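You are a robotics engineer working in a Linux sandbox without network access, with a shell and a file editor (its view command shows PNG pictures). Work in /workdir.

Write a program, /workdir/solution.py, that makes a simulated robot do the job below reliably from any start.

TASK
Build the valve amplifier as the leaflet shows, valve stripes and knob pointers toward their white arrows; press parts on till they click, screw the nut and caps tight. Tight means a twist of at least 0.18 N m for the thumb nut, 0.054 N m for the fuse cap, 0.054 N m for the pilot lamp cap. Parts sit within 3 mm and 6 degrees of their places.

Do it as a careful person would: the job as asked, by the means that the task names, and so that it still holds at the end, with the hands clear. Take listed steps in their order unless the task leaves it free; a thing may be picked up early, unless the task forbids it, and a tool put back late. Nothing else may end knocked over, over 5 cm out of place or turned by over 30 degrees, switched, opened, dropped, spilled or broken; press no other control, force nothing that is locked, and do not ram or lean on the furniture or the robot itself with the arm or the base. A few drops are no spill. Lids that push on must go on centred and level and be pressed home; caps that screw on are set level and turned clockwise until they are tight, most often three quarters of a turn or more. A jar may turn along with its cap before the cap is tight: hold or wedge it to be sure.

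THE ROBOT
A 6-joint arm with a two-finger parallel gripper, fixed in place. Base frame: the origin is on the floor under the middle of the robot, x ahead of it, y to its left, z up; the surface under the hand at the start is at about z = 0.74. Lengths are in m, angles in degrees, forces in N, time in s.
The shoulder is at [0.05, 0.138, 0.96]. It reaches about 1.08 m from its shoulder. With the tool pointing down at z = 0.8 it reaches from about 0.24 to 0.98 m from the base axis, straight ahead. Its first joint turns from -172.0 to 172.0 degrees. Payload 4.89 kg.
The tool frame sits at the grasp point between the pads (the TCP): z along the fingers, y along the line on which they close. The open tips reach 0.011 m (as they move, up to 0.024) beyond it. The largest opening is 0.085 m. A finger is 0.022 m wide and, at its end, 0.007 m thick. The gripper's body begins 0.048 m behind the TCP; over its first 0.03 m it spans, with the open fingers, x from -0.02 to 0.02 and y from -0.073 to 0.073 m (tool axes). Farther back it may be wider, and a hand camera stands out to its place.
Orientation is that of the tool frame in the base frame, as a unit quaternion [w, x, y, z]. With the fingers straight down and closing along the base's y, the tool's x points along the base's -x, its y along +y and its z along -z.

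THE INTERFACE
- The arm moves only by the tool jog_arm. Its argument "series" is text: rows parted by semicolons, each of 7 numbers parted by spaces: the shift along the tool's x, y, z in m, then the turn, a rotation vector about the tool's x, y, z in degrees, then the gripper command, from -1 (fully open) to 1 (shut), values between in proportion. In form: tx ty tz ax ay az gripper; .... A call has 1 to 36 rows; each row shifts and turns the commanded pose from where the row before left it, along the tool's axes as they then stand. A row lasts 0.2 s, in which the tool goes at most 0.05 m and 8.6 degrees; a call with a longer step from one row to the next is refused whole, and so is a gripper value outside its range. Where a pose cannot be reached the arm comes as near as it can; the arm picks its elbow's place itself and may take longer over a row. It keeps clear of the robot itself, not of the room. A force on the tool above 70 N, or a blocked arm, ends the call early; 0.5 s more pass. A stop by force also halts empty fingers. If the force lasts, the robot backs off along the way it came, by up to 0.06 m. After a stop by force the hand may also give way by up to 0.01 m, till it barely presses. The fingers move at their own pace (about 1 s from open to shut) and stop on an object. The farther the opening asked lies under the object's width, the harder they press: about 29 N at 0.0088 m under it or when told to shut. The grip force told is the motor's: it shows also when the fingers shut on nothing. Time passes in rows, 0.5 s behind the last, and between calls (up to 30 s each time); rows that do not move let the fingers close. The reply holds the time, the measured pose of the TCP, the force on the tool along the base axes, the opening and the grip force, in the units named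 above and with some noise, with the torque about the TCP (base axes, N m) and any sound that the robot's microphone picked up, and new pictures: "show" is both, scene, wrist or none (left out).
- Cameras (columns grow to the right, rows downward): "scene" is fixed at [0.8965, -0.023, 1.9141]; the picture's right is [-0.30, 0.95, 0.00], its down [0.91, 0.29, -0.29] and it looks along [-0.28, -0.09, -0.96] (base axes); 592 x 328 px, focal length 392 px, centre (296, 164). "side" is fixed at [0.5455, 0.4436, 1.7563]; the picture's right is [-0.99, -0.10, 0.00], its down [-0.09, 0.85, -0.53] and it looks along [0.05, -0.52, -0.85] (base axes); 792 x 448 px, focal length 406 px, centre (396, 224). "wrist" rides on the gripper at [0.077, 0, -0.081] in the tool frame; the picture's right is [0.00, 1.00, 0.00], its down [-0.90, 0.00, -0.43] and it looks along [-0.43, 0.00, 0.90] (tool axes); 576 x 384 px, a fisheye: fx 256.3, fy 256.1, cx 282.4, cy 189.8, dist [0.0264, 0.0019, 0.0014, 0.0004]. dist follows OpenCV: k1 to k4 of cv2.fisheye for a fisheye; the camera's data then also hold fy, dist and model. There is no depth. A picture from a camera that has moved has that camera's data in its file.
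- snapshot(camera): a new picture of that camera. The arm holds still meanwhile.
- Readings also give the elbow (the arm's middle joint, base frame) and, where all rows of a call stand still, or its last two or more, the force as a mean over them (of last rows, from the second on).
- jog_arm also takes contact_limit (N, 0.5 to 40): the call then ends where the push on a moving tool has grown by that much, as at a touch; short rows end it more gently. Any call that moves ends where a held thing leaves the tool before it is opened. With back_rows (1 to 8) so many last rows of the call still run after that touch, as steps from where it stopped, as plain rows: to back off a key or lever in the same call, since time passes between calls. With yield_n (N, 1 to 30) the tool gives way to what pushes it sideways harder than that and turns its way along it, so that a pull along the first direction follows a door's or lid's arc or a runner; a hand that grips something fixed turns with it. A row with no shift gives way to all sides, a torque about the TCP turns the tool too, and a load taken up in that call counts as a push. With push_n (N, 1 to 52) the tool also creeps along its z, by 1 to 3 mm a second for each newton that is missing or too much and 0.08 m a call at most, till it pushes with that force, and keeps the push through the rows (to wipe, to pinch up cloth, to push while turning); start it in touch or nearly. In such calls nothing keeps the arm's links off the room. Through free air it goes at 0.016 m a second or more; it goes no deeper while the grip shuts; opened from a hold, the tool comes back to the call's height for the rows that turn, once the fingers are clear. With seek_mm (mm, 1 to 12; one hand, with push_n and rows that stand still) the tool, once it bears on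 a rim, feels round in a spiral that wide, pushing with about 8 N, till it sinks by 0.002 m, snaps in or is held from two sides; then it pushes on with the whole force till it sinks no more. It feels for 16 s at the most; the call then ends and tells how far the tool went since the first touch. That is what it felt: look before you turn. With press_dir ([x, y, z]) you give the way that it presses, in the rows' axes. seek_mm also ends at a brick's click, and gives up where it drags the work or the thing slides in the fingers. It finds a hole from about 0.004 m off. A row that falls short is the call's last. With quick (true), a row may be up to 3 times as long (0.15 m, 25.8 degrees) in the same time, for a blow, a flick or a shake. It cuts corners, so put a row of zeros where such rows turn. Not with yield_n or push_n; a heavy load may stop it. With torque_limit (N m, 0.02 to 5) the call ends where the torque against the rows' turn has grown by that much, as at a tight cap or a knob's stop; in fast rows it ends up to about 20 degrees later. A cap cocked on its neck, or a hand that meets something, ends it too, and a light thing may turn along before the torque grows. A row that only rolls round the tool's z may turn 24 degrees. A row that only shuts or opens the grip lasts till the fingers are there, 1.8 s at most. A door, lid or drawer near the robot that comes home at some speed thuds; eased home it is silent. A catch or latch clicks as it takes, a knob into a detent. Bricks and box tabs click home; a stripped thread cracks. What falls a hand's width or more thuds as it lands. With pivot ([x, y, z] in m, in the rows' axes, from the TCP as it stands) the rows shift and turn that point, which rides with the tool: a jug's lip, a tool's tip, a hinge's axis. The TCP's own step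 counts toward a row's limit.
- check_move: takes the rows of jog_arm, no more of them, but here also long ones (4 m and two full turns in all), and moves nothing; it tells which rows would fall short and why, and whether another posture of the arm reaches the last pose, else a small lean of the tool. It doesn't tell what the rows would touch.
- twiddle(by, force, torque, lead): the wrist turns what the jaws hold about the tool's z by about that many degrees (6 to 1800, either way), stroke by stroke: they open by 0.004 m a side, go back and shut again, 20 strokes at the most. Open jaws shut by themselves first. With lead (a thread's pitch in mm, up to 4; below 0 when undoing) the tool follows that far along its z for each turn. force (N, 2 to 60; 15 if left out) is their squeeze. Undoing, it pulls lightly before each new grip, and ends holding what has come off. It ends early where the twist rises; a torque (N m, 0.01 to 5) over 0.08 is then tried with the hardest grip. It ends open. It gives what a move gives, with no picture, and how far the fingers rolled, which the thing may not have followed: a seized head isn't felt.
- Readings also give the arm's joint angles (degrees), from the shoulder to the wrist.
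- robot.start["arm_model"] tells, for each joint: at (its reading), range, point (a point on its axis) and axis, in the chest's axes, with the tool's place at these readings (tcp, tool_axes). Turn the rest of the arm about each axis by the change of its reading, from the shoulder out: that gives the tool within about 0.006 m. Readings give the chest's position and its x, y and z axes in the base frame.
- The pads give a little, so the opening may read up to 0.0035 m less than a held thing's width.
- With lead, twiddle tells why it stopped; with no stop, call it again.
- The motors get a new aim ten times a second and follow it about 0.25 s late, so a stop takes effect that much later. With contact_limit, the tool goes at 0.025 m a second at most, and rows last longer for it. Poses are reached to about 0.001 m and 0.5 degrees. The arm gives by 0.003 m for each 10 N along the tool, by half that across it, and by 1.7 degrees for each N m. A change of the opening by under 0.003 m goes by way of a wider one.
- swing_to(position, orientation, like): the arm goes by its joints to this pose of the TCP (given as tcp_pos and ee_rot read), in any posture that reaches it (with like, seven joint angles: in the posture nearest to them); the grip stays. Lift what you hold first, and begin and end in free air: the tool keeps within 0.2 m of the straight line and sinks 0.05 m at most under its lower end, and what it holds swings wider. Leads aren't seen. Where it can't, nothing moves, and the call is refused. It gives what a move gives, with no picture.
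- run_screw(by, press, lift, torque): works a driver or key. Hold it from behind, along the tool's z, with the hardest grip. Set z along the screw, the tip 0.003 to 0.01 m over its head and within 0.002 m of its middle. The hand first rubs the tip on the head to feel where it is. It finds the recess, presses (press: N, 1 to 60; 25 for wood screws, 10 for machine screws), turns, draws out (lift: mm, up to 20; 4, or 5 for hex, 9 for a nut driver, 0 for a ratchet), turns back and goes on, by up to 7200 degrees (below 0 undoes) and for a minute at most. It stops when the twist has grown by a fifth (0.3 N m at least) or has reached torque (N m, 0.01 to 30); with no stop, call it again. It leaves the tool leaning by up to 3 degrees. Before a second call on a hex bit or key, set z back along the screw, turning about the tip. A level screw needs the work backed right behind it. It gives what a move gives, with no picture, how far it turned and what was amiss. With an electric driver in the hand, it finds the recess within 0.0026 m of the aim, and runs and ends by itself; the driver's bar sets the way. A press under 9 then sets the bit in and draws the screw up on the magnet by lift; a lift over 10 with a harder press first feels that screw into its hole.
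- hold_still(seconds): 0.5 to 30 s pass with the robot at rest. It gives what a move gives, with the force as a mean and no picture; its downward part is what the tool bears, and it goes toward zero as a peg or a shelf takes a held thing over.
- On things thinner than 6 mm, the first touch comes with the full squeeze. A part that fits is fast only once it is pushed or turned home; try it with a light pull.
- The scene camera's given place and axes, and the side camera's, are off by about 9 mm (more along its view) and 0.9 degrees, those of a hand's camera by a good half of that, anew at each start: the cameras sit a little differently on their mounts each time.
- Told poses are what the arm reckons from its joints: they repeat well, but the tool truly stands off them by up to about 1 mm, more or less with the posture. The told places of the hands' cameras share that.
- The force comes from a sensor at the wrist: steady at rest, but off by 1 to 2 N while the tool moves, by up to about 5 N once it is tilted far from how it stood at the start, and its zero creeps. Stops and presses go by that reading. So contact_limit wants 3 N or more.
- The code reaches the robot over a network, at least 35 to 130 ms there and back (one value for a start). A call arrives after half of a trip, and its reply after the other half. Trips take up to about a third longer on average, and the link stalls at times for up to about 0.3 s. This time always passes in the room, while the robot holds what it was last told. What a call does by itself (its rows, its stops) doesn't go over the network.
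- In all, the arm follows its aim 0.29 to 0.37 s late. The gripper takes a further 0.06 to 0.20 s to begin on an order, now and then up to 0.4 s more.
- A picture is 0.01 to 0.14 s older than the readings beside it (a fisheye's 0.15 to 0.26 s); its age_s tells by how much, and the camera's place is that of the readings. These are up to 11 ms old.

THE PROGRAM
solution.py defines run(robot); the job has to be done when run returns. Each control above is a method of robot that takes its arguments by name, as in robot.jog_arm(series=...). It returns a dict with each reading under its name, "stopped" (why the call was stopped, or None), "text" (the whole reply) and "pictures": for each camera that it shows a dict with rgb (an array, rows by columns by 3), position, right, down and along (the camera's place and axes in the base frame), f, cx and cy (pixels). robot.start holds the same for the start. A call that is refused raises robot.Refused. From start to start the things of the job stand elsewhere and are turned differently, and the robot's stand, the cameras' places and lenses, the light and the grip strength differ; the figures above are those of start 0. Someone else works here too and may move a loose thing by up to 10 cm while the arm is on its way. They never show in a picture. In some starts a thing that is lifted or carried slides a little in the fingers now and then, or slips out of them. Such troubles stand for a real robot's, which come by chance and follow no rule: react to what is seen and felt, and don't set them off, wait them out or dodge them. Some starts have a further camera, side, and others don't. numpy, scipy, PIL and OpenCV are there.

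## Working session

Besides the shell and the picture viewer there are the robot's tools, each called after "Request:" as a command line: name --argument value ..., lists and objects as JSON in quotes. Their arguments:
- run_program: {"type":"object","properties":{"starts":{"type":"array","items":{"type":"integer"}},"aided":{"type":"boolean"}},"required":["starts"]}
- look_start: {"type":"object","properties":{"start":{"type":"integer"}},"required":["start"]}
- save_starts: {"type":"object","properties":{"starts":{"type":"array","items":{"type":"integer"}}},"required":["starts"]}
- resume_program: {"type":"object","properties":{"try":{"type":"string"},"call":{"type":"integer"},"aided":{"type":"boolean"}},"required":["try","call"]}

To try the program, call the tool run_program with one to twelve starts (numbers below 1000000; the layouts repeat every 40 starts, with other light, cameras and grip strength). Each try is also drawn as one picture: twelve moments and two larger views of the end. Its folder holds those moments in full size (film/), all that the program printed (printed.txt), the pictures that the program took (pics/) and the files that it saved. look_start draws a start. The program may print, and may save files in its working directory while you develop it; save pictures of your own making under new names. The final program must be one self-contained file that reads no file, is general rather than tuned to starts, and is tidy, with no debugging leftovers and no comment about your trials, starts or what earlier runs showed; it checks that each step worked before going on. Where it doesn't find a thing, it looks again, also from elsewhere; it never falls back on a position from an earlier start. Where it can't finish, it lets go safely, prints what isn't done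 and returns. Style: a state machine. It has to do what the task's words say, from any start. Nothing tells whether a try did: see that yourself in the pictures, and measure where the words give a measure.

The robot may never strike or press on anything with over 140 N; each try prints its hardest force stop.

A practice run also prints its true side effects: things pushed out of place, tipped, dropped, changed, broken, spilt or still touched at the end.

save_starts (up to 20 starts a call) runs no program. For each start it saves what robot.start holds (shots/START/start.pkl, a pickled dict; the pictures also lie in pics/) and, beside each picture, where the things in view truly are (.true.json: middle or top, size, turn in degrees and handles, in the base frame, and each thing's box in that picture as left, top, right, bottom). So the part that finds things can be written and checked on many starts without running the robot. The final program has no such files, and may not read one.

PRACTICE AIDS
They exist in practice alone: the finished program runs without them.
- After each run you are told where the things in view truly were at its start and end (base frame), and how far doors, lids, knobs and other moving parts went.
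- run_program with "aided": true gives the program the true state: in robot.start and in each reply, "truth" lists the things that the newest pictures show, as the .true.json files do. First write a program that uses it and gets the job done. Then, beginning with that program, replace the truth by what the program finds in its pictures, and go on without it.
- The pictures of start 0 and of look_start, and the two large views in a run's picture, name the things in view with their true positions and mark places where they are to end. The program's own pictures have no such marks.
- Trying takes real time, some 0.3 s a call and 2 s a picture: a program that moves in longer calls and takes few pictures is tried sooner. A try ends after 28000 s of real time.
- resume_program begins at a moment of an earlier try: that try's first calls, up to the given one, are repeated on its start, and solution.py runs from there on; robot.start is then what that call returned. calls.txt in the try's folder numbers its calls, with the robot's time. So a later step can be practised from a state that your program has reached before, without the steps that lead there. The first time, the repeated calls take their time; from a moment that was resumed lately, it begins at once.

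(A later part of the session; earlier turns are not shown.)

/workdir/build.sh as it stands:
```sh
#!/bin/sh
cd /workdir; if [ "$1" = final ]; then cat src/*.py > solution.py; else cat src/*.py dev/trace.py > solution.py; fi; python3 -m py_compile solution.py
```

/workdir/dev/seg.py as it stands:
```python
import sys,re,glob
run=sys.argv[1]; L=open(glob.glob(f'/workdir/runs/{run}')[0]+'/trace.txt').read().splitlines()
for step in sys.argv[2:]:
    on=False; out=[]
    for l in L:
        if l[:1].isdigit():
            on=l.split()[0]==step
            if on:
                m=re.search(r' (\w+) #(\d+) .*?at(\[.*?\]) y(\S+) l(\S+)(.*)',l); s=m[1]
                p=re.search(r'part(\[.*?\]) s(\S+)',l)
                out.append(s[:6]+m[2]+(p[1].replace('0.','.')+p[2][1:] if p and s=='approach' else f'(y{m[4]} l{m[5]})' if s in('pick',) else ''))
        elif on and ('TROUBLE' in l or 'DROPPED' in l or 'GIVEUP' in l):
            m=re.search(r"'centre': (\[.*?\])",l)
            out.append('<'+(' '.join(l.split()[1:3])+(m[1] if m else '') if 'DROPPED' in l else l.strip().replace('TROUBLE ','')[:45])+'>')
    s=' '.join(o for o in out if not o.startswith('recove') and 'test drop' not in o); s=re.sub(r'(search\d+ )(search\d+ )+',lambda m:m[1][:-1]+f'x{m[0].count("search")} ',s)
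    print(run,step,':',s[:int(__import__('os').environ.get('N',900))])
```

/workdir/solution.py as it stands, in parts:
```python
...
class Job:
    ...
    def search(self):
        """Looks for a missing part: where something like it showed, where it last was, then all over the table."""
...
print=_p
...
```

```bash
cd /workdir && cat src/n_plan.py
```

```text
# ---------------------------------------------------------------- planning

STEEP = 50   # a squat part that is set down at a lesser lean comes upright


@dataclass(frozen=True)
class Grasp:
    pose: Pose
    opening: float
    direct: bool = True    # the part can go to its place in this grip
    tilt: float = 0.0      # the part's lean, as seen along the tool's y
    righted: float = 0.0   # the lean in which it can be set down again


def off_floor(tool, opening, floor):
    """The tool's pose, raised if need be so that the finger tips are no lower than the floor."""
    corners = tool.to_world([(x * MM, 0, -tip_reach(opening)) for x in (-11, 11)])
    return tool.raised(max(floor - corners[:, 2].min(), 0))


def grip_pose(kind, foot, yaw, lean=0.0):
    """The tool's pose for gripping an upright part."""
    slant = np.sin(np.radians(lean))
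    tips = max(kind.tips, min(kind.tips, 5) + 11 * abs(slant))
    ends = Pose(foot + UP * tips * MM - along(yaw) * 6 * MM * slant, yaw, lean)
    return replace(ends, at=ends.to_world(UP * tip_reach(kind.width * MM)))


def fallen_grip_pose(kind, point, yaw, lean):
    """The same for gripping a part that has fallen over, at this point."""
    pads = Pose(point, yaw, lean)
    return replace(pads, at=pads.to_world(UP * (tip_reach(kind.width * MM) - 0.008)))


def breadth(part, tool):
    """How wide a part may be between the pads of a tool in this pose."""
    kind, skew = part.kind, np.arcsin(min(abs(part.pose.axes[:, 2] @ tool.axes[:, 1]), 1))
    if not part.pose.lean:
        return kind.width * MM
    return min(2 * kind.radius * np.cos(skew) + kind.height * np.sin(skew),
               2 * kind.radius / np.cos(skew) + FINGER_WIDTH * np.tan(skew))


def holding(part_in_tool, part):
    """The tool's pose that brings a held part into the pose `part`; the held part's pose has x along the tool's."""
    turned = Pose(np.zeros(3), part.yaw, part.lean - part_in_tool.lean, -part_in_tool.roll)
    return turned.shifted(part.at - turned.to_world(part_in_tool.at))


def placing_cost(world, step, tool):
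    """How awkward it is to fit a step's part with the tool ending in this pose; infinite if it can't be done."""
    turns = (0.0, -100.0, -50.0, 50.0, 100.0) if step.fastening == "screw" else (0.0,)
    room = min(world.room(replace(tool, yaw=tool.yaw + turn), step.kind.width * MM + RELEASE, seat_point(world, step))
               for turn in turns)
    if room < 0.002 or posture(tool.raised(0.08)) is None:
        return np.inf
    x, y, _ = tool.to_local(world.chassis.to_world(ARROWS)).T
    arrows = np.sum((x > -0.11) & (x < np.where(np.abs(y) > 0.045, 0.05, -0.015)) & (np.abs(y) < 0.17))
    return 3 * ramp(room, 0.012, 0.002) + 3 * ramp(arrows, 4, 1) + 2 * ramp(abs(posture(tool).twist), 120, 170)


def free_grip(world, part, pose, now):
    """The grip in about this pose, with the opening that there is room for, and how awkward it is; or None."""
    floor = world.floor(part.point(0.5)) if part.pose.lean or part.place == "rack" else part.pose.at[2]
    pose = off_floor(pose, part.kind.width * MM, floor - MM)
    joints = posture(pose)
    for play in (0.008, 0.004) if joints and posture(above(pose, part)) else ():
        opening = breadth(part, pose) + 2 * play
        room = world.room(off_floor(pose, opening, floor + 0.003), opening, part.pose.at)
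        if opening < FULL_OPENING and room > 0.0015 and world.room(above(pose, part), opening) > 0.0015:
            pose = unwound(pose)
            cost = 4 * ramp(room, 0.012, 0.002) + (play < 0.008) + abs(pose.yaw - now.yaw) / 150
            if part.fallen:   # the furniture may hide it from the camera
                sight = np.linspace(part.point(0.5), above(pose, part).to_world(CAMERA_AT), 30)[2:]
                cost += 4 * ramp(world.furniture_gap(sight).min(), 0.012, 0.002)
            strain = ramp(abs(joints.twist), 140, 170) + 2 * ramp(joints.elbow, 28, 15)
            return Grasp(pose, opening, False), cost + strain
    return None


def standing_grips(world, part, step, now, leans):
    """Grips on an upright part, with their costs. Only an upright hand can take it straight to its place."""
    kind = part.kind
    for lean, yaw in itertools.product(leans, now.yaw + steps(177.5, 2.5 if max(leans) > 30 else 5.0)):
        if free := free_grip(world, part, grip_pose(kind, part.pose.at, yaw, lean), now):
            grasp, cost = free
            placing = np.inf if lean or kind is not step.kind else 0.0
            if kind.mark and not placing and (part.contrast is not None or part.place == "rack"):
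                turned = yaw + world.chassis.yaw + step.facing - part.pose.yaw
                placing = placing_cost(world, step, grip_pose(kind, seat_point(world, step), turned))
                cost += 3 * ramp(abs(along(yaw - part.pose.yaw)[1]), 0.7, 0.9)   # a mark beside a finger reads badly
            if kind.mark == "stripe":
                cost += 12 * ramp(abs(wrap(yaw + 180 - part.pose.yaw)), 15, 75)
            yield replace(grasp, direct=placing < np.inf), cost + min(placing, 20) + abs(lean) / 10 + (lean < 0)


def righting_grips(world, part, now):
    """Grips across a fallen part, in which the wrist can stand it up or, if it is on its head, lay it down."""
    kind, tilt = part.kind, part.pose.lean
    point, yaws = part.point(0.34 if tilt > 140 else 0.66), part.pose.yaw + steps(180.0 * (tilt == 180), 15.0)
    for lean, yaw, side in itertools.product((45, 50, 55, 60), yaws, (1, -1)):
        left = max(tilt - lean - (44 if side > 0 else 55), 0)
        if left > STEEP:
            if tilt < 180:
                continue
            left = kind.tilts[0]
        if free := free_grip(world, part, fallen_grip_pose(kind, point, yaw + 90 * (1 - side), side * lean), now):
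            yield replace(free[0], tilt=side * tilt, righted=side * left), free[1] + lean / 10 + left / 2


def rescue_grips(world, part, now, skews):
    """Grips that only take a fallen part to a better place. They may be askew to it, or beside its middle."""
    for lean, skew, side, shift in itertools.product(steps(45, 15), skews, (1, -1), (0, 1, -1)):
        yaw, tilt = part.pose.yaw + skew + 90 * (1 - side), side * part.pose.lean
        pose = fallen_grip_pose(part.kind, part.point(0.5) + along(yaw) * shift * 0.007, yaw, lean)
        if free := free_grip(world, part, pose, now):
            yield replace(free[0], tilt=tilt, righted=tilt), free[1] + abs(lean) / 10 + abs(skew) / 30 + abs(shift)


def plan_grasp(world, part, step, now, failed):
    """The best grip on a part: one that takes it toward its place if that can be had, else any that is free.

    Grips like the `failed` ones come last of their sort, and not at all once two of those are like them.
    """
    def best(grips):
        rated = [(grasp, cost, sum(close(grasp.pose, other, 0.03, 25) for other in failed)) for grasp, cost in grips]
        return min(((cost + 15 * count, grasp) for grasp, cost, count in rated if count < 2),
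                   key=lambda pair: pair[0], default=(0, None))[1]

    if part.pose.lean:
        endwise = (90, 75, -75, 60, -60) if part.kind.mark != "stripe" else ()   # not on a valve's pins
        choices = (righting_grips(world, part, now),
                   *(rescue_grips(world, part, now, skews) for skews in ((0,), (15, -15, 30, -30, 45, -45, *endwise))))
    else:
        choices = (standing_grips(world, part, step, now, leans)
                   for leans in ((0,), (12, -12, 22, -22), (32, -32, 38, -38), (43, -43, 46, -46, 50, 55)))
    return next(filter(None, map(best, choices)), None)


def in_the_way(world, part, step, now):
    """The loose parts that leave no room to grip this one, and can be gripped themselves."""
    others = [other for other in world.loose if other is not part]
    grasp = plan_grasp(world.without(*others), part, step, now, ())
    for other in sorted(others, key=lambda other: spacing(other.pose.at, part.pose.at)) if grasp else ():
        alone = world.without(*(rest for rest in others if rest is not other))
        if not free_grip(alone, part, grasp.pose, now) and plan_grasp(world, other, step, now, ()):
            yield other


def above(grip, part):
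    """Where the hand waits over a part, its tips clear of all that may stand round it."""
    return grip.at_height(max(part.posts[:, 3].max() + 0.012, TABLE + 0.078) + 0.024)


def drawn_in(pose, shift):
    """The pose shifted, and turned as far as need be to keep the last joint well within its range."""
    base = base_angle(pose.at + shift)
    return replace(pose.shifted(shift), yaw=float(np.clip(pose.yaw, base - 155.0, base + 155.0)))


def lifted(pose, height):
    """The pose raised toward a height, as far as the arm reaches; at the edge of its range, drawn in a little."""
    if posture(pose) is None:
        pose = drawn_in(pose, -0.006 * along(heading(pose.at)))
    while pose.at[2] < height - 1e-6 and posture(higher := pose.at_height(min(height, pose.at[2] + 0.01))):
        pose = higher
    return pose


def plan_route(world, start, goal, opening, load):
    """The corners of a free way from start to goal: up, across, and down; lower and shorter ways first."""
    home = along(np.clip((heading(start.at) + heading(goal.at)) / 2, -45, 15)) * 0.56
    outset = start
    if world.room(lifted(start, 1.0), opening, load=load) < MM:   # it starts hard by a wall
        outset = drawn_in(start, 0.025 * unit((home - start.at) * [1, 1, 0]))
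    low = max(start.at[2], goal.at[2])
    heights = [low, *(z for z in np.arange(0.88, 1.17, 0.04) if z > low + 0.015)]
    ways = sorted(itertools.product((0.0, 0.25, 0.6, 1.0), heights), key=lambda way: way[1] + 0.2 * way[0])
    for margin, (inward, height) in itertools.product((0.025, 0.008), ways):
        ends = [lifted(pose, height) for pose in (outset, goal)]
        turns = [drawn_in(pose.at_height(height), (home - pose.at) * [inward, inward, 0]) if inward else pose
                 for pose in ends]
        corners = [start, ends[0], *turns, ends[1], goal]
        tight = min(0.008, *(world.room(pose, opening, load=load) for pose in ends))
        if tight > 0 and all(world.room(pose, opening, load=load) >
                             np.clip(0.3 * min(spacing(pose.at, end.at) for end in ends), 0.7 * tight, margin)
                             for a, b in zip(corners[1:4], corners[2:5]) for pose in between(a, b, 0.015)):
            return corners
    return None


def vantage(world, point, side=0.0):
    """A free pose from which the camera sees a point well, if there is one."""
    for back, height, swing in itertools.product((0.04, 0.14, 0.24, 0.34), (0.99, 1.07), (0.0, 30.0, -30.0)):
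        yaw = heading(point) + side + swing
        slant = np.degrees(np.arctan2(back + 0.077, height + 0.081 - point[2]))
        pose = Pose(point - along(yaw) * back, yaw, min(0.0, 22.0 - slant)).at_height(height)
        if world.room(pose, FULL_OPENING) > 0.025 and posture(pose).elbow > 28:
            return pose
    return None


def search_points(world, hints, centre):
    """Where to look for a part: at the hints, then over the table from `centre` outward, but not past the rack."""
    table = world.table.to_world(grid(*(steps(half - 0.12, 0.2) for half in world.table_half), [0.0]))
    points = np.vstack([*hints, centre, table[np.argsort(spacing(table, centre))]])
    return points[world.in_work_area(points)]
```

```bash
cd /workdir && ./build.sh final && wc solution.py && python3 - <<'E'
import ast,re,collections
s=open('solution.py').read(); t=ast.parse(s)
names=collections.Counter(re.findall(r'[A-Za-z_]\w*',s))
defs=set()
for n in ast.walk(t):
    if isinstance(n,(ast.FunctionDef,ast.ClassDef)): defs.add(n.name)
    elif isinstance(n,ast.Name) and isinstance(n.ctx,ast.Store): defs.add(n.id)
    elif isinstance(n,ast.Attribute) and isinstance(n.ctx,ast.Store): defs.add(n.attr)
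    elif isinstance(n,ast.alias): defs.add((n.asname or n.name).split('.')[0])
    elif isinstance(n,ast.arg): defs.add(n.arg)
print('once:',[d for d in defs if names[d]<2])
# unused locals
for f in ast.walk(t):
    if isinstance(f,ast.FunctionDef):
        st={n.id for n in ast.walk(f) if isinstance(n,ast.Name) and isinstance(n.ctx,ast.Store)}|{a.arg for a in f.args.args}
        ld={n.id for n in ast.walk(f) if isinstance(n,ast.Name) and isinstance(n.ctx,ast.Load)}
        u=st-ld-{'_','self'}
        if u: print(f.name,u)
print('long',[i+1 for i,l in enumerate(s.splitlines()) if len(l)>120])
print([l for l in s.splitlines() if re.search(r'open\(|pickle|truth|import os|start \d|trial|debug|TODO',l)])
cols=re.findall(r'^\s+"(\w+)": ',s,re.M); print({c:len(re.findall('"'+c+'"',s)) for c in cols})
E
grep -n 'print(' solution.py; sha1sum solution.py
```

```text
  2034  12153 100916 solution.py
once: []
long []
[]
{'mat': 5, 'teal': 7, 'wood': 4, 'blue': 3, 'red': 5, 'copper': 2, 'brown': 2, 'brass': 3, 'cream': 3, 'dark': 2, 'bakelite': 2, 'black': 5, 'steel': 5, 'hollow': 2, 'print': 5}
1504:                print(f"{state.__name__}: {trouble}")
2030:            print(f"not done: {fault}")
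c2027bd6016764e1f36868afd7168bb97a4ad0c7  solution.py
```

```bash
cd /workdir && ./build.sh && cat > dev/sum.py <<'E'
import sys,glob,re
for d in sorted(glob.glob(f'/workdir/runs/{sys.argv[1]}_*')):
    t=open(d+'/trace.txt').read()
    print(d.split('/')[-1],'torque',t.count('torque asked'),'snap',t.count('snap'),'pop',t.count('pop'),'thud',t.count('thud'),'crack',t.count('crack'),'trouble',t.count('TROUBLE'),'rolled',[int(float(x)) for x in re.findall(r'rolled=(\S+)',t)])
E
python3 dev/sum.py 040; ls runs/040_start81; head -3 runs/040_start81/calls.txt | cut -c1-300; grep -n twiddle runs/040_start81/calls.txt | cut -c1-400
```

```text
040_start40 torque 3 snap 14 pop 0 thud 0 crack 0 trouble 0 rolled [1060, 900, 203, 702, 682]
040_start77 torque 3 snap 14 pop 0 thud 0 crack 0 trouble 1 rolled [1050, 900, 226, 704, 674]
040_start78 torque 3 snap 14 pop 0 thud 0 crack 0 trouble 0 rolled [1040, 900, 228, 702, 692]
040_start79 torque 3 snap 14 pop 0 thud 0 crack 0 trouble 0 rolled [1040, 900, 228, 676, 727]
040_start80 torque 3 snap 14 pop 0 thud 0 crack 0 trouble 0 rolled [1040, 910, 224, 697, 672]
040_start81 torque 3 snap 14 pop 0 thud 0 crack 0 trouble 1 rolled [1080, 920, 181, 810, 698]
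040_start83 torque 3 snap 14 pop 0 thud 0 crack 0 trouble 0 rolled [1050, 900, 204, 713, 677]
040_start84 torque 3 snap 14 pop 0 thud 0 crack 0 trouble 0 rolled [1040, 900, 225, 912, 716]
calls.txt
film
film.png
pics
printed.txt
solution.py
trace.txt
views.pkl
1 1.4 s jog_arm
2 3.3 s jog_arm
3 4.4 s jog_arm
74:74 267.6 s twiddle
75:75 332.0 s twiddle
76:76 366.6 s twiddle
130:130 566.6 s twiddle
148:148 653.8 s twiddle
```

Request:
run_program --starts '[85,86,87,88,89,90,91,92]'

```text
start 85: the program ran to its end; ended at 1244 s after 443 calls; force stops 0; side effects: none; picture: runs/041_start85/film.png
truly, at the start (base frame, m): amplifier chassis middle [0.74, -0.249, 0.793], turned -92.0 degrees; ring transformer middle [0.676, -0.529, 0.755], turned -1.0 degrees; clamping washer middle [0.611, 0.087, 0.773], turned -56.0 degrees; fuse middle [0.646, 0.034, 0.768], turned -56.0 degrees; rectifier valve middle [0.575, 0.14, 0.802], turned -36.0 degrees; power valve middle [0.667, 0.125, 0.794], turned -71.0 degrees; power valve middle [0.632, 0.178, 0.794], turned -26.0 degrees; small valve middle [0.739, 0.018, 0.783], turned -81.0 degrees; small valve middle [0.682, -0.02, 0.783], turned -46.0 degrees; valve shield middle [0.56, -0.718, 0.772], turned 142.0 degrees; valve shield middle [0.873, -0.633, 0.772], turned 141.0 degrees; can capacitor middle [0.503, -0.354, 0.765], turned -19.0 degrees; can capacitor middle [0.48, -0.51, 0.765], turned 15.0 degrees; red knob middle [0.665, -0.674, 0.75], turned 107.0 degrees; cream knob middle [0.536, -0.593, 0.75], turned 99.0 degrees; cream knob middle [0.663, -0.454, 0.75], turned 25.0 degrees
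truly, at the end (base frame, m): amplifier chassis middle [0.739, -0.249, 0.793], turned -92.0 degrees; ring transformer middle [0.802, -0.136, 0.812], turned -91.0 degrees; clamping washer middle [0.8, -0.136, 0.828], turned -59.0 degrees; fuse middle [0.729, -0.118, 0.814], turned -27.0 degrees; rectifier valve middle [0.806, -0.216, 0.84], turned -91.0 degrees; power valve middle [0.801, -0.366, 0.832], turned -91.0 degrees; power valve middle [0.804, -0.291, 0.832], turned -92.0 degrees; small valve middle [0.733, -0.373, 0.821], turned -91.0 degrees; small valve middle [0.735, -0.305, 0.821], turned -92.0 degrees; valve shield middle [0.735, -0.305, 0.829], turned 156.0 degrees; valve shield middle [0.733, -0.373, 0.829], turned 141.0 degrees; can capacitor middle [0.737, -0.181, 0.821], turned 116.0 degrees; can capacitor middle [0.737, -0.241, 0.821], turned 0.0 degrees; red knob middle [0.673, -0.192, 0.81], turned -92.0 degrees; cream knob middle [0.671, -0.252, 0.81], turned -92.0 degrees; cream knob middle [0.669, -0.312, 0.81], turned -91.0 degrees
left 0 [] 5set_down; 6set_down; 18set_down; 19set_down

start 86: the program ran to its end; ended at 1173 s after 407 calls; force stops 0; side effects: none; picture: runs/041_start86/film.png
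truly, at the start (base frame, m): amplifier chassis middle [0.569, -0.153, 0.793], turned 15.0 degrees; ring transformer middle [0.894, -0.498, 0.755], turned -15.0 degrees; clamping washer middle [0.49, 0.17, 0.773], turned -68.0 degrees; fuse middle [0.514, 0.111, 0.768], turned -68.0 degrees; rectifier valve middle [0.466, 0.229, 0.802], turned -48.0 degrees; power valve middle [0.553, 0.195, 0.794], turned -83.0 degrees; power valve middle [0.529, 0.255, 0.794], turned -38.0 degrees; small valve middle [0.601, 0.076, 0.783], turned -93.0 degrees; small valve middle [0.537, 0.051, 0.783], turned -58.0 degrees; valve shield middle [0.685, -0.535, 0.772], turned -2.0 degrees; valve shield middle [0.729, -0.365, 0.772], turned -148.0 degrees; can capacitor middle [0.453, -0.547, 0.765], turned -167.0 degrees; can capacitor middle [0.648, -0.451, 0.765], turned 69.0 degrees; red knob middle [0.793, -0.516, 0.75], turned 78.0 degrees; cream knob middle [0.652, -0.637, 0.75], turned -8.0 degrees; cream knob middle [0.429, -0.382, 0.75], turned 86.0 degrees
truly, at the end (base frame, m): amplifier chassis middle [0.569, -0.153, 0.793], turned 15.0 degrees; ring transformer middle [0.443, -0.127, 0.812], turned -135.0 degrees; clamping washer middle [0.443, -0.127, 0.828], turned -163.0 degrees; fuse middle [0.447, -0.2, 0.814], turned -98.0 degrees; rectifier valve middle [0.517, -0.098, 0.84], turned 17.0 degrees; power valve middle [0.59, -0.078, 0.832], turned 16.0 degrees; power valve middle [0.662, -0.058, 0.832], turned 16.0 degrees; small valve middle [0.689, -0.122, 0.821], turned 14.0 degrees; small valve middle [0.623, -0.14, 0.821], turned 15.0 degrees; valve shield middle [0.689, -0.122, 0.829], turned -2.0 degrees; valve shield middle [0.623, -0.14, 0.829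], turned -177.0 degrees; can capacitor middle [0.504, -0.174, 0.821], turned -167.0 degrees; can capacitor middle [0.561, -0.157, 0.821], turned 54.0 degrees; red knob middle [0.534, -0.233, 0.81], turned 15.0 degrees; cream knob middle [0.649, -0.201, 0.81], turned 16.0 degrees; cream knob middle [0.591, -0.217, 0.81], turned 14.0 degrees
left 0 [] 0set_down; 2set_down

start 87: the program ran to its end; ended at 1515 s after 555 calls; force stops 0; side effects: none; picture: runs/041_start87/film.png
truly, at the start (base frame, m): amplifier chassis middle [0.547, -0.033, 0.793], turned -179.0 degrees; ring transformer middle [0.646, -0.293, 0.755], turned -73.0 degrees; clamping washer middle [0.463, 0.254, 0.773], turned -66.0 degrees; fuse middle [0.489, 0.196, 0.768], turned -66.0 degrees; rectifier valve middle [0.437, 0.313, 0.802], turned -46.0 degrees; power valve middle [0.525, 0.282, 0.794], turned -81.0 degrees; power valve middle [0.499, 0.34, 0.794], turned -36.0 degrees; small valve middle [0.577, 0.165, 0.783], turned -91.0 degrees; small valve middle [0.515, 0.137, 0.783], turned -56.0 degrees; valve shield middle [0.544, -0.183, 0.772], turned -95.0 degrees; valve shield middle [0.54, -0.439, 0.772], turned -127.0 degrees; can capacitor middle [0.38, -0.422, 0.765], turned -93.0 degrees; can capacitor middle [0.591, -0.515, 0.765], turned -153.0 degrees; red knob middle [0.475, -0.276, 0.75], turned 126.0 degrees; cream knob middle [0.552, -0.377, 0.75], turned 3.0 degrees; cream knob middle [0.628, -0.454, 0.75], turned -157.0 degrees
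truly, at the end (base frame, m): amplifier chassis middle [0.547, -0.033, 0.793], turned -179.0 degrees; ring transformer middle [0.664, -0.087, 0.812], turned -118.0 degrees; clamping washer middle [0.664, -0.088, 0.828], turned -93.0 degrees; fuse middle [0.677, -0.016, 0.814], turned -81.0 degrees; rectifier valve middle [0.584, -0.098, 0.84], turned 180.0 degrees; power valve middle [0.509, -0.1, 0.832], turned -178.0 degrees; power valve middle [0.434, -0.102, 0.832], turned -179.0 degrees; small valve middle [0.423, -0.034, 0.821], turned -177.0 degrees; small valve middle [0.491, -0.032, 0.821], turned -180.0 degrees; valve shield middle [0.491, -0.032, 0.829], turned -95.0 degrees; valve shield middle [0.423, -0.034, 0.829], turned -151.0 degrees; can capacitor middle [0.615, -0.027, 0.821], turned -92.0 degrees; can capacitor middle [0.555, -0.03, 0.821], turned -108.0 degrees; red knob middle [0.6, 0.037, 0.81], turned -178.0 degrees; cream knob middle [0.54, 0.035, 0.81], turned -179.0 degrees; cream knob middle [0.48, 0.034, 0.81], turned -180.0 degrees
left 0 [] 6set_down; 7regrip; 7withdraw; 9aim:the part has slipped out of the fingers; 9search; 10search*3; 12aim:the part has slipped out of the fingers; 12search; 12set_down*2; 19aim:the part has slipped out of the fingers; 19search*5; 19set_down*4

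start 88: the program ran to its end; ended at 1234 s after 450 calls; force stops 0; side effects: none; picture: runs/041_start88/film.png
truly, at the start (base frame, m): amplifier chassis middle [0.788, -0.056, 0.793], turned -92.0 degrees; ring transformer middle [0.765, -0.407, 0.755], turned -164.0 degrees; clamping washer middle [0.711, 0.284, 0.773], turned -85.0 degrees; fuse middle [0.717, 0.22, 0.768], turned -85.0 degrees; rectifier valve middle [0.706, 0.348, 0.802], turned -65.0 degrees; power valve middle [0.779, 0.29, 0.794], turned -100.0 degrees; power valve middle [0.773, 0.353, 0.794], turned -55.0 degrees; small valve middle [0.79, 0.162, 0.783], turned -110.0 degrees; small valve middle [0.722, 0.156, 0.783], turned -75.0 degrees; valve shield middle [0.789, -0.534, 0.772], turned 132.0 degrees; valve shield middle [0.654, -0.27, 0.772], turned -59.0 degrees; can capacitor middle [0.784, -0.288, 0.765], turned 134.0 degrees; can capacitor middle [0.859, -0.308, 0.765], turned -78.0 degrees; red knob middle [0.465, -0.503, 0.75], turned 10.0 degrees; cream knob middle [0.671, -0.511, 0.75], turned 23.0 degrees; cream knob middle [0.856, -0.575, 0.75], turned -25.0 degrees
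truly, at the end (base frame, m): amplifier chassis middle [0.787, -0.056, 0.793], turned -92.0 degrees; ring transformer middle [0.849, 0.058, 0.812], turned 91.0 degrees; clamping washer middle [0.848, 0.058, 0.828], turned -59.0 degrees; rectifier valve middle [0.854, -0.022, 0.84], turned -93.0 degrees; power valve middle [0.851, -0.097, 0.832], turned -91.0 degrees; power valve middle [0.849, -0.172, 0.832], turned -93.0 degrees; small valve middle [0.781, -0.179, 0.821], turned -91.0 degrees; small valve middle [0.783, -0.111, 0.821], turned -92.0 degrees; valve shield middle [0.781, -0.179, 0.829], turned 147.0 degrees; valve shield middle [0.783, -0.111, 0.829], turned -45.0 degrees; can capacitor middle [0.785, 0.013, 0.821], turned -157.0 degrees; can capacitor middle [0.785, -0.047, 0.821], turned -78.0 degrees; red knob middle [0.72, 0.001, 0.81], turned -92.0 degrees; cream knob middle [0.719, -0.059, 0.81], turned -92.0 degrees; cream knob middle [0.717, -0.119, 0.81], turned -92.0 degrees; black knob middle [0.715, -0.179, 0.81], turned -92.0 degrees
left 0 [] 6set_down; 7aim:the part has slipped out of the fingers; 7search; 7set_down; 9set_down; 11aim:the part has slipped out of the fingers; 11search

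start 89: the program ran to its end; ended at 1370 s after 484 calls; force stops 0; side effects: none; picture: runs/041_start89/film.png
truly, at the start (base frame, m): amplifier chassis middle [0.534, -0.23, 0.793], turned -167.0 degrees; ring transformer middle [0.339, -0.479, 0.755], turned -97.0 degrees; clamping washer middle [0.554, 0.083, 0.773], turned -83.0 degrees; rectifier valve middle [0.547, 0.146, 0.802], turned -63.0 degrees; power valve middle [0.622, 0.091, 0.794], turned -98.0 degrees; power valve middle [0.614, 0.154, 0.794], turned -53.0 degrees; small valve middle [0.637, -0.036, 0.783], turned -108.0 degrees; small valve middle [0.569, -0.044, 0.783], turned -73.0 degrees; valve shield middle [0.721, -0.477, 0.772], turned 79.0 degrees; valve shield middle [0.408, -0.65, 0.772], turned 20.0 degrees; can capacitor middle [0.644, -0.402, 0.765], turned 75.0 degrees; can capacitor middle [0.517, -0.441, 0.765], turned -43.0 degrees; red knob middle [0.428, -0.512, 0.75], turned 156.0 degrees; cream knob middle [0.534, -0.548, 0.75], turned -167.0 degrees; cream knob middle [0.56, -0.617, 0.75], turned -149.0 degrees; black knob middle [0.704, -0.413, 0.75], turned -45.0 degrees
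truly, at the end (base frame, m): amplifier chassis middle [0.534, -0.23, 0.793], turned -167.0 degrees; ring transformer middle [0.66, -0.261, 0.812], turned -131.0 degrees; clamping washer middle [0.659, -0.261, 0.828], turned -131.0 degrees; rectifier valve middle [0.583, -0.286, 0.84], turned -168.0 degrees; power valve middle [0.509, -0.303, 0.832], turned -168.0 degrees; power valve middle [0.436, -0.319, 0.832], turned -168.0 degrees; small valve middle [0.413, -0.255, 0.821], turned -167.0 degrees; small valve middle [0.479, -0.24, 0.821], turned -168.0 degrees; valve shield middle [0.413, -0.255, 0.829], turned -25.0 degrees; valve shield middle [0.479, -0.24, 0.829], turned -7.0 degrees; can capacitor middle [0.541, -0.226, 0.821], turned 60.0 degrees; can capacitor middle [0.599, -0.211, 0.821], turned 17.0 degrees; red knob middle [0.573, -0.151, 0.81], turned -166.0 degrees; cream knob middle [0.514, -0.164, 0.81], turned -167.0 degrees; cream knob middle [0.456, -0.177, 0.81], turned -167.0 degrees; black knob middle [0.397, -0.191, 0.81], turned -168.0 degrees
left 0 [] 0aim:the part has slipped out of the fingers; 0search; 5set_down; 6set_down; 16insert:the small valve does not show well in the fingers; 16withdraw*2; 16set_down; 18aim:the part has slipped out of the fingers; 18search*2; 18set_down*2

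start 90: the program ran to its end; ended at 1241 s after 425 calls; force stops 0; side effects: none; picture: runs/041_start90/film.png
truly, at the start (base frame, m): amplifier chassis middle [0.663, -0.172, 0.793], turned 10.0 degrees; ring transformer middle [0.873, -0.544, 0.755], turned -89.0 degrees; clamping washer middle [0.701, 0.131, 0.773], turned -92.0 degrees; rectifier valve middle [0.703, 0.194, 0.802], turned -72.0 degrees; power valve middle [0.769, 0.129, 0.794], turned -107.0 degrees; power valve middle [0.771, 0.193, 0.794], turned -62.0 degrees; small valve middle [0.766, 0.001, 0.783], turned -117.0 degrees; small valve middle [0.698, 0.003, 0.783], turned -82.0 degrees; valve shield middle [0.83, -0.339, 0.772], turned -167.0 degrees; valve shield middle [0.63, -0.49, 0.772], turned 46.0 degrees; can capacitor middle [0.793, -0.477, 0.765], turned -94.0 degrees; can capacitor middle [0.685, -0.614, 0.765], turned -150.0 degrees; red knob middle [0.824, -0.738, 0.75], turned 99.0 degrees; cream knob middle [0.693, -0.721, 0.75], turned -75.0 degrees; cream knob middle [0.794, -0.417, 0.75], turned 135.0 degrees; black knob middle [0.637, -0.387, 0.75], turned -17.0 degrees
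truly, at the end (base frame, m): amplifier chassis middle [0.663, -0.171, 0.793], turned 10.0 degrees; ring transformer middle [0.539, -0.135, 0.812], turned 16.0 degrees; clamping washer middle [0.539, -0.134, 0.828], turned -73.0 degrees; rectifier valve middle [0.617, -0.112, 0.84], turned 10.0 degrees; power valve middle [0.69, -0.099, 0.832], turned 10.0 degrees; power valve middle [0.764, -0.086, 0.832], turned 11.0 degrees; small valve middle [0.785, -0.151, 0.821], turned 10.0 degrees; small valve middle [0.718, -0.163, 0.821], turned 10.0 degrees; valve shield middle [0.785, -0.151, 0.829], turned 163.0 degrees; valve shield middle [0.718, -0.163, 0.829], turned 46.0 degrees; can capacitor middle [0.655, -0.175, 0.821], turned -94.0 degrees; can capacitor middle [0.597, -0.187, 0.821], turned 164.0 degrees; red knob middle [0.621, -0.248, 0.81], turned 10.0 degrees; cream knob middle [0.739, -0.226, 0.81], turned 10.0 degrees; cream knob middle [0.68, -0.237, 0.81], turned 10.0 degrees; black knob middle [0.798, -0.216, 0.81], turned 12.0 degrees
left 0 [] 0set_down; 5set_down; 7set_down; 9set_down

start 91: the program ran to its end; ended at 1516 s after 535 calls; force stops 0; side effects: none; picture: runs/041_start91/film.png
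truly, at the start (base frame, m): amplifier chassis middle [0.678, -0.185, 0.793], turned -89.0 degrees; ring transformer middle [0.643, -0.401, 0.755], turned -90.0 degrees; clamping washer middle [0.51, 0.168, 0.773], turned -66.0 degrees; fuse middle [0.536, 0.109, 0.768], turned -66.0 degrees; rectifier valve middle [0.484, 0.227, 0.802], turned -46.0 degrees; power valve middle [0.572, 0.195, 0.794], turned -81.0 degrees; power valve middle [0.547, 0.254, 0.794], turned -36.0 degrees; small valve middle [0.624, 0.078, 0.783], turned -91.0 degrees; small valve middle [0.561, 0.051, 0.783], turned -56.0 degrees; valve shield middle [0.382, -0.587, 0.772], turned 167.0 degrees; valve shield middle [0.831, -0.684, 0.772], turned -92.0 degrees; can capacitor middle [0.54, -0.435, 0.765], turned -76.0 degrees; can capacitor middle [0.721, -0.562, 0.765], turned 77.0 degrees; red knob middle [0.503, -0.504, 0.75], turned -29.0 degrees; cream knob middle [0.49, -0.052, 0.75], turned -116.0 degrees; cream knob middle [0.848, -0.549, 0.75], turned 85.0 degrees
truly, at the end (base frame, m): amplifier chassis middle [0.676, -0.185, 0.793], turned -88.0 degrees; ring transformer middle [0.732, -0.069, 0.812], turned -179.0 degrees; clamping washer middle [0.731, -0.069, 0.828], turned -139.0 degrees; fuse middle [0.659, -0.055, 0.814], turned -81.0 degrees; rectifier valve middle [0.741, -0.148, 0.84], turned -89.0 degrees; power valve middle [0.745, -0.298, 0.832], turned -88.0 degrees; power valve middle [0.743, -0.223, 0.832], turned -89.0 degrees; small valve middle [0.678, -0.309, 0.821], turned -89.0 degrees; small valve middle [0.676, -0.241, 0.821], turned -88.0 degrees; valve shield middle [0.672, -0.313, 0.887], turned -26.0 degrees; valve shield middle [0.676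, -0.241, 0.829], turned -74.0 degrees; can capacitor middle [0.67, -0.117, 0.821], turned 29.0 degrees; can capacitor middle [0.674, -0.177, 0.821], turned 77.0 degrees; red knob middle [0.607, -0.132, 0.81], turned -89.0 degrees; cream knob middle [0.608, -0.192, 0.81], turned -88.0 degrees; cream knob middle [0.61, -0.252, 0.81], turned -88.0 degrees
left 1 [] 9set_down; 18aim:the part has slipped out of the fingers; 18search; 18set_down; 19search*7; 19set_down*2; 19withdraw*6

start 92: the program ran to its end; ended at 1171 s after 407 calls; force stops 0; side effects: none; picture: runs/041_start92/film.png
truly, at the start (base frame, m): amplifier chassis middle [0.568, -0.181, 0.793], turned 158.0 degrees; ring transformer middle [0.916, -0.452, 0.755], turned 151.0 degrees; clamping washer middle [0.673, 0.185, 0.773], turned -118.0 degrees; fuse middle [0.643, 0.129, 0.768], turned -118.0 degrees; rectifier valve middle [0.703, 0.242, 0.802], turned -98.0 degrees; power valve middle [0.733, 0.153, 0.794], turned -133.0 degrees; power valve middle [0.763, 0.21, 0.794], turned -88.0 degrees; small valve middle [0.673, 0.04, 0.783], turned -143.0 degrees; small valve middle [0.613, 0.072, 0.783], turned -108.0 degrees; valve shield middle [0.766, -0.525, 0.772], turned -46.0 degrees; valve shield middle [0.704, -0.436, 0.772], turned 93.0 degrees; can capacitor middle [0.553, -0.576, 0.765], turned -156.0 degrees; can capacitor middle [0.588, -0.385, 0.765], turned -50.0 degrees; red knob middle [0.621, -0.623, 0.75], turned 3.0 degrees; cream knob middle [0.629, -0.518, 0.75], turned -110.0 degrees; cream knob middle [0.536, -0.655, 0.75], turned 123.0 degrees
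truly, at the end (base frame, m): amplifier chassis middle [0.568, -0.181, 0.793], turned 158.0 degrees; ring transformer middle [0.654, -0.277, 0.812], turned 93.0 degrees; clamping washer middle [0.653, -0.277, 0.828], turned -113.0 degrees; fuse middle [0.694, -0.215, 0.814], turned -133.0 degrees; rectifier valve middle [0.576, -0.255, 0.84], turned 157.0 degrees; power valve middle [0.506, -0.227, 0.832], turned 158.0 degrees; power valve middle [0.436, -0.2, 0.832], turned 158.0 degrees; small valve middle [0.453, -0.133, 0.821], turned 158.0 degrees; small valve middle [0.516, -0.158, 0.821], turned 158.0 degrees; valve shield middle [0.453, -0.133, 0.829], turned -47.0 degrees; valve shield middle [0.516, -0.158, 0.829], turned 123.0 degrees; can capacitor middle [0.576, -0.182, 0.821], turned -156.0 degrees; can capacitor middle [0.632, -0.202, 0.821], turned -50.0 degrees; red knob middle [0.644, -0.138, 0.81], turned 158.0 degrees; cream knob middle [0.588, -0.116, 0.81], turned 158.0 degrees; cream knob middle [0.532, -0.094, 0.81], turned 158.0 degrees
left 0 [] 0set_down; 6set_down
```

```bash
cd /workdir && python3 dev/sum.py 041; N=2500 python3 dev/seg.py 041_start91 18 19; awk '/^19 /{on=1} on' runs/041_start91/trace.txt | grep -v '^ *relocate' | cut -c1-190 | head -120
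```

```text
041_start85 torque 3 snap 14 pop 0 thud 0 crack 0 trouble 0 rolled [1070, 900, 202, 710, 691]
041_start86 torque 3 snap 14 pop 0 thud 0 crack 0 trouble 0 rolled [940, 900, 380, 826, 714]
041_start87 torque 3 snap 15 pop 1 thud 0 crack 0 trouble 3 rolled [1080, 940, 128, 852, 704]
041_start88 torque 3 snap 14 pop 0 thud 0 crack 0 trouble 2 rolled [1040, 900, 230, 694, 667]
041_start89 torque 3 snap 15 pop 1 thud 0 crack 0 trouble 3 rolled [1000, 900, 276, 717, 902]
041_start90 torque 3 snap 14 pop 0 thud 0 crack 0 trouble 0 rolled [950, 900, 303, 717, 701]
041_start91 torque 3 snap 17 pop 4 thud 0 crack 0 trouble 1 rolled [1070, 900, 202, 711, 676]
041_start92 torque 3 snap 14 pop 0 thud 0 crack 0 trouble 0 rolled [1080, 930, 258, 730, 720]
041_start91 18 : approa360[.381 -.586 .740].67 pick362(y18 l-0) aim366 <the part has slipped out of the fingers> search368 approa370[.676 -.244 .834].41 approa372[.831 -.683 .740].71 pick374(y-44 l-32) set_do378 approa385[.610 -.485 .740].66 pick387(y-44 l0) aim391 insert393 press396 releas397 check399
041_start91 19 : approa400[.508 -.158 .740].47 search402x7 approa416[.405 -.559 .760].42 approa418[.353 -.514 .760].27 pick420(y-32 l45) set_do425 approa430[.420 -.525 .740].52 approa432[.420 -.526 .805].46 approa434[.420 -.526 .740].44 approa436[.420 -.526 .805].57 pick439(y-32 l-0) aim444 insert446 withdr455 aim456 insert458 withdr465 set_do466 approa471[.495 -.345 .740].42 approa473[.493 -.345 .805].37 approa475[.494 -.344 .740].44 approa477[.493 -.344 .805].53 pick480(y-37 l1) aim486 insert488 withdr497 aim498 insert500 withdr509 aim510 insert512 withdr519 aim520 insert522 withdr531 finish531 report534
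19 shield approach #400 t1100 r1070 at[0.676 -0.241 0.897] y-28 l0 w47.6 part[0.508 -0.158 0.740] s0.47
19 shield search #402 t1104 r1073 at[0.508 -0.157 0.842] y-28 l0 w55.6
19 shield search #404 t1108 r1075 at[0.470 -0.146 0.990] y-18 l-0 w85.1
19 shield search #406 t1113 r1080 at[0.484 -0.190 0.990] y53 l0 w85.1
19 shield search #408 t1120 r1083 at[0.500 -0.196 0.990] y-95 l0 w85.1
19 shield search #410 t1126 r1086 at[0.457 -0.033 0.990] y-5 l-0 w85.1
19 shield search #412 t1130 r1092 at[0.672 -0.266 0.989] y52 l0 w85.1
19 shield search #414 t1140 r1097 at[0.684 0.002 0.991] y-73 l0 w85.1
19 shield approach #416 t1145 r1103 at[0.467 -0.411 0.991] y-41 l-0 w85.1 part[0.405 -0.559 0.760] s0.42
19 shield approach #418 t1152 r1113 at[0.360 -0.531 0.842] y-31 l-45 w56.3 part[0.353 -0.514 0.760] s0.27
19 shield pick #420 t1163 r1122 at[0.399 -0.542 0.842] y-32 l45 w56.3 part[0.356 -0.513 0.760] s0.52
      settle n2 e[0.2 0.0 -0.5] 0.3 0.0
      down 71.1 went[-0.4 0.4 -72.0]
19 shield set_down #425 t1174 r1128 at[0.401 -0.541 0.800] y-32 l45 w38.8 h-6.0 held[-30.6 0.0 -44.1]
      settle n1 e[0.2 0.2 -0.2] -0.4 0.1
      #428 jog F[0.1 -1.1 0.3] w38.8 h-55.2 row 16: touch 
      down 60.0 went[0.0 -0.2 -39.3]
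19 shield approach #430 t1188 r1141 at[0.412 -0.520 0.843] y-32 l-44 w47.6 part[0.420 -0.525 0.740] s0.52
19 shield approach #432 t1192 r1149 at[0.419 -0.525 0.843] y-32 l-0 w55.6 part[0.420 -0.526 0.805] s0.46
19 shield approach #434 t1200 r1156 at[0.429 -0.531 0.844] y-32 l45 w55.6 part[0.420 -0.526 0.740] s0.44
19 shield approach #436 t1207 r1163 at[0.420 -0.526 0.842] y-32 l0 w55.6 part[0.420 -0.526 0.805] s0.57
19 shield pick #439 t1221 r1173 at[0.420 -0.525 0.843] y-32 l-0 w55.6 part[0.420 -0.526 0.740] s0.42
      settle n2 e[0.0 -0.3 -0.5] 0.0 -0.4
      down 38.8 went[0.3 -0.5 -39.0]
19 shield aim #444 t1229 r1177 at[0.420 -0.526 0.833] y-32 l-0 w38.5 h-25.5 held[-1.1 0.0 -62.5]
      measure_held d[-0.4 -0.1 -0.0] yaw0.0 lean0.0,0.0 s0.44
      measure_held d[-0.8 -0.1 0.3] yaw0.0 lean0.0,0.0 s0.44
      measure_held d[-4.1 -0.0 4.2] yaw0.0 lean0.0,0.0 s0.47
19 shield insert #446 t1235 r1182 at[0.678 -0.310 0.934] y-32 l-0 w38.5 h75.0 held[-1.6 -0.1 -62.5]
      settle n3 e[0.5 0.8 -0.2] -0.0 0.1
      #450 jog F[-0.4 -0.8 0.3] w38.5 h58.6 row 8: touch 
      down 70.3 went[-0.4 0.2 -8.2]
      #451 jog F[-0.4 -0.6 1.0] w38.5 h58.6 row 4: touch 
      down 62.1 went[-0.1 0.0 0.0]
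      #452 jog seek F[-1.9 3.4 6.1] w38.5 h57.7  touch=[0.0017, -0.0015, -0.0006]
      #453 jog F[-0.3 0.4 0.6] w38.5 h57.7 row 3: touch 
      down 61.2 went[0.0 -0.3 0.0]
      #454 jog seek F[-1.2 -2.6 5.7] w38.5 h57.2  touch=[0.0001, -0.0024, -0.0005]
      #455 jog F[-0.1 -0.8 1.0] w38.5 h57.0 row 3: touch 
      down 60.7 went[0.3 0.1 -0.2]
19 shield withdraw #455 t1279 r1255 at[0.681 -0.313 0.916] y-35 l-1 w38.5 h57.0 held[-1.6 -0.1 -62.5]
19 shield aim #456 t1281 r1258 at[0.681 -0.312 0.928] y-35 l-1 w38.5 h69.6 held[-1.6 -0.1 -62.5]
      measure_held d[1.2 -0.0 -0.0] yaw0.0 lean0.0,0.0 s0.20
      measure_held d[0.5 -0.3 2.0] yaw0.0 lean0.0,0.0 s0.35
      measure_held d[0.4 -0.0 1.1] yaw0.0 lean2.1,0.0 s0.47
19 shield insert #458 t1284 r1261 at[0.679 -0.310 0.935] y-35 l-1 w38.5 h77.6 held[-1.2 -0.1 -61.4]
      settle n1 e[-0.2 0.1 0.3] -0.0 0.2
      #460 jog F[0.4 -0.8 1.0] w38.5 h59.7 row 6: touch 
      down 70.8 went[-0.1 0.0 -7.6]
      #461 jog F[0.2 -1.5 0.8] w38.5 h59.5 row 4: touch 
      down 63.2 went[0.2 -0.1 -0.2]
      #462 jog seek F[2.4 0.0 6.6] w38.5 h57.4  touch=[-0.0014, -0.0002, -0.0019]
      #463 jog F[1.6 -0.8 1.1] w38.5 h57.8 row 4: touch 
      down 60.9 went[-0.7 -0.2 0.4]
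      #464 jog seek F[-1.3 1.0 8.1] w38.5 h56.9  touch=[0.0049, -0.0018, -0.0008]
      #465 jog F[-0.4 -0.9 0.6] w38.5 h56.7 row 4: touch 
      down 60.4 went[-0.1 0.1 -0.2]
19 shield withdraw #465 t1326 r1321 at[0.679 -0.310 0.914] y-37 l-2 w38.5 h56.7 held[-1.2 -0.1 -61.4]
19 shield set_down #466 t1328 r1323 at[0.679 -0.310 0.928] y-37 l-2 w38.5 h70.3 held[-1.2 -0.1 -61.4]
      settle n1 e[0.2 -0.3 0.1] -0.1 -0.2
      #469 jog F[-0.9 -0.3 0.7] w38.5 h-57.5 row 16: touch 
      down 60.0 went[-0.2 -0.1 -41.5]
19 shield approach #471 t1342 r1332 at[0.494 -0.344 0.850] y-37 l-2 w47.6 part[0.495 -0.345 0.740] s0.42
19 shield approach #473 t1345 r1338 at[0.495 -0.346 0.842] y-37 l-0 w55.6 part[0.493 -0.345 0.805] s0.37
19 shield approach #475 t1353 r1346 at[0.501 -0.351 0.842] y-37 l45 w55.6 part[0.494 -0.344 0.740] s0.44
19 shield approach #477 t1359 r1352 at[0.495 -0.344 0.842] y-37 l0 w55.6 part[0.493 -0.344 0.805] s0.53
19 shield pick #480 t1372 r1362 at[0.494 -0.345 0.842] y-37 l1 w55.6 part[0.493 -0.344 0.740] s0.46
      settle n3 e[0.5 -0.3 -0.9] -0.2 0.1
      down 38.4 went[0.0 0.4 -37.7]
19 shield aim #486 t1381 r1367 at[0.494 -0.344 0.833] y-37 l0 w38.5 h-26.5 held[-0.2 0.0 -63.6]
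      measure_held d[0.2 -0.2 -0.0] yaw0.0 lean0.0,0.0 s0.44
      measure_held d[-0.3 -0.3 0.4] yaw0.0 lean0.0,0.0 s0.45
      measure_held d[-3.4 -0.0 4.1] yaw0.0 lean0.0,0.0 s0.44
19 shield insert #488 t1386 r1372 at[0.678 -0.308 0.935] y-37 l0 w38.5 h75.5 held[-0.1 -0.2 -63.6]
      settle n3 e[-0.2 0.4 0.4] -0.0 0.2
      #492 jog F[-1.0 -0.2 1.1] w38.5 h58.5 row 8: touch 
      down 70.9 went[0.1 -0.8 -8.9]
      #493 jog F[-0.6 -0.1 1.6] w38.5 h58.5 row 4: touch 
      down 62.0 went[0.1 0.1 0.0]
      #494 jog seek F[4.0 -0.4 7.5] w38.5 h57.9  touch=[-0.0014, 0.0, -0.0005]
      #495 jog F[0.6 -0.8 2.6] w38.5 h58.2 row 3: touch heard=pop
      down 61.4 went[-0.4 0.0 0.3]
      #496 jog seek F[0.4 -0.3 2.0] w38.5 h58.1 row 3: it sank and bears again, or is held from two sides touch=[0.0006, 0.0004, 0.0] heard=snap
      #497 jog F[-0.4 -0.9 1.5] w38.5 h58.0 row 3: touch 
      down 61.6 went[0.0 0.0 -0.1]
19 shield withdraw #497 t1414 r1412 at[0.676 -0.309 0.918] y-38 l-0 w38.5 h58.0 held[-0.1 -0.2 -63.6]
19 shield aim #498 t1416 r1414 at[0.676 -0.309 0.929] y-38 l-0 w38.5 h69.8 held[-0.1 -0.2 -63.6]
      measure_held d[-0.1 -0.2 0.0] yaw0.0 lean0.0,0.0 s0.40
      measure_held d[-0.9 0.1 0.9] yaw0.0 lean0.0,0.0 s0.43
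      measure_held d[3.8 0.0 0.7] yaw0.0 lean-3.3,0.0 s0.46
19 shield insert #500 t1419 r1417 at[0.676 -0.309 0.935] y-38 l-0 w38.5 h75.7 held[-0.1 -0.4 -63.6]
      settle n3 e[0.4 -0.5 0.1] -0.0 0.4
      #504 jog F[-1.0 -0.4 0.9] w38.5 h57.9 row 7: touch 
      down 70.6 went[0.3 -0.1 -9.2]
      #505 jog F[-0.9 -0.5 0.9] w38.5 h57.9 row 4: touch 
      down 61.4 went[-0.1 0.1 0.0]
      #506 jog seek F[-6.9 -1.9 9.7] w38.5 h57.4  touch=[0.0016, 0.0011, -0.0004]
      #507 jog F[-1.7 -1.0 2.9] w38.5 h57.6 row 3: touch heard=pop
      down 60.9 went[1.4 0.4 0.2]
      #508 jog seek F[-1.6 -1.4 1.3] w38.5 h57.6 row 3: it sank and bears again, or is held from two sides touch=[0.0, -0.0004, 0.0002] heard=snap
      #509 jog F[-1.9 -0.9 0.2] w38.5 h58.0 row 4: touch 
      down 61.1 went[0.3 -0.1 0.4]
19 shield withdraw #509 t1447 r1457 at[0.681 -0.309 0.918] y-39 l0 w38.5 h58.0 held[-0.1 -0.4 -63.6]
19 shield aim #510 t1449 r1458 at[0.681 -0.308 0.929] y-39 l0 w38.5 h69.8 held[-0.1 -0.4 -63.6]
      measure_held d[1.0 0.4 0.0] yaw0.0 lean0.0,0.0 s0.43
      measure_held d[-0.9 0.1 2.5] yaw0.0 lean0.0,0.0 s0.50
      measure_held d[-0.4 -0.0 2.4] yaw0.0 lean-0.4,0.0 s0.50
19 shield insert #512 t1452 r1461 at[0.678 -0.309 0.935] y-39 l0 w38.5 h75.6 held[0.9 0.1 -63.6]
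      settle n1 e[-0.1 0.1 0.2] 0.1 -0.3
      #514 jog F[0.0 -0.9 0.5] w38.5 h57.8 row 7: touch 
      down 70.7 went[0.1 0.0 -9.4]
      #515 jog F[-0.4 -0.9 0.2] w38.5 h57.8 row 3: touch 
      down 61.3 went[0.1 -0.1 0.0]
      #516 jog seek F[-5.9 -3.8 7.7] w38.5 h57.0  touch=[0.001, 0.0012, -0.0007]
      #517 jog F[-1.7 -1.4 2.2] w38.5 h57.5 row 3: touch heard=pop
      down 60.5 went[1.3 0.7 0.5]
      #518 jog seek F[-1.1 -1.2 1.5] w38.5 h57.4 row 3: it sank and bears again, or is held from two sides touch=[-0.0003, -0.0001, 0.0] heard=snap
      #519 jog F[-0.4 -1.1 0.8] w38.5 h57.5 row 4: touch 
      down 60.9 went[-0.2 -0.2 0.1]
19 shield withdraw #519 t1478 r1493 at[0.679 -0.307 0.917] y-39 l-0 w38.5 h57.5 held[0.9 0.1 -63.6]
```

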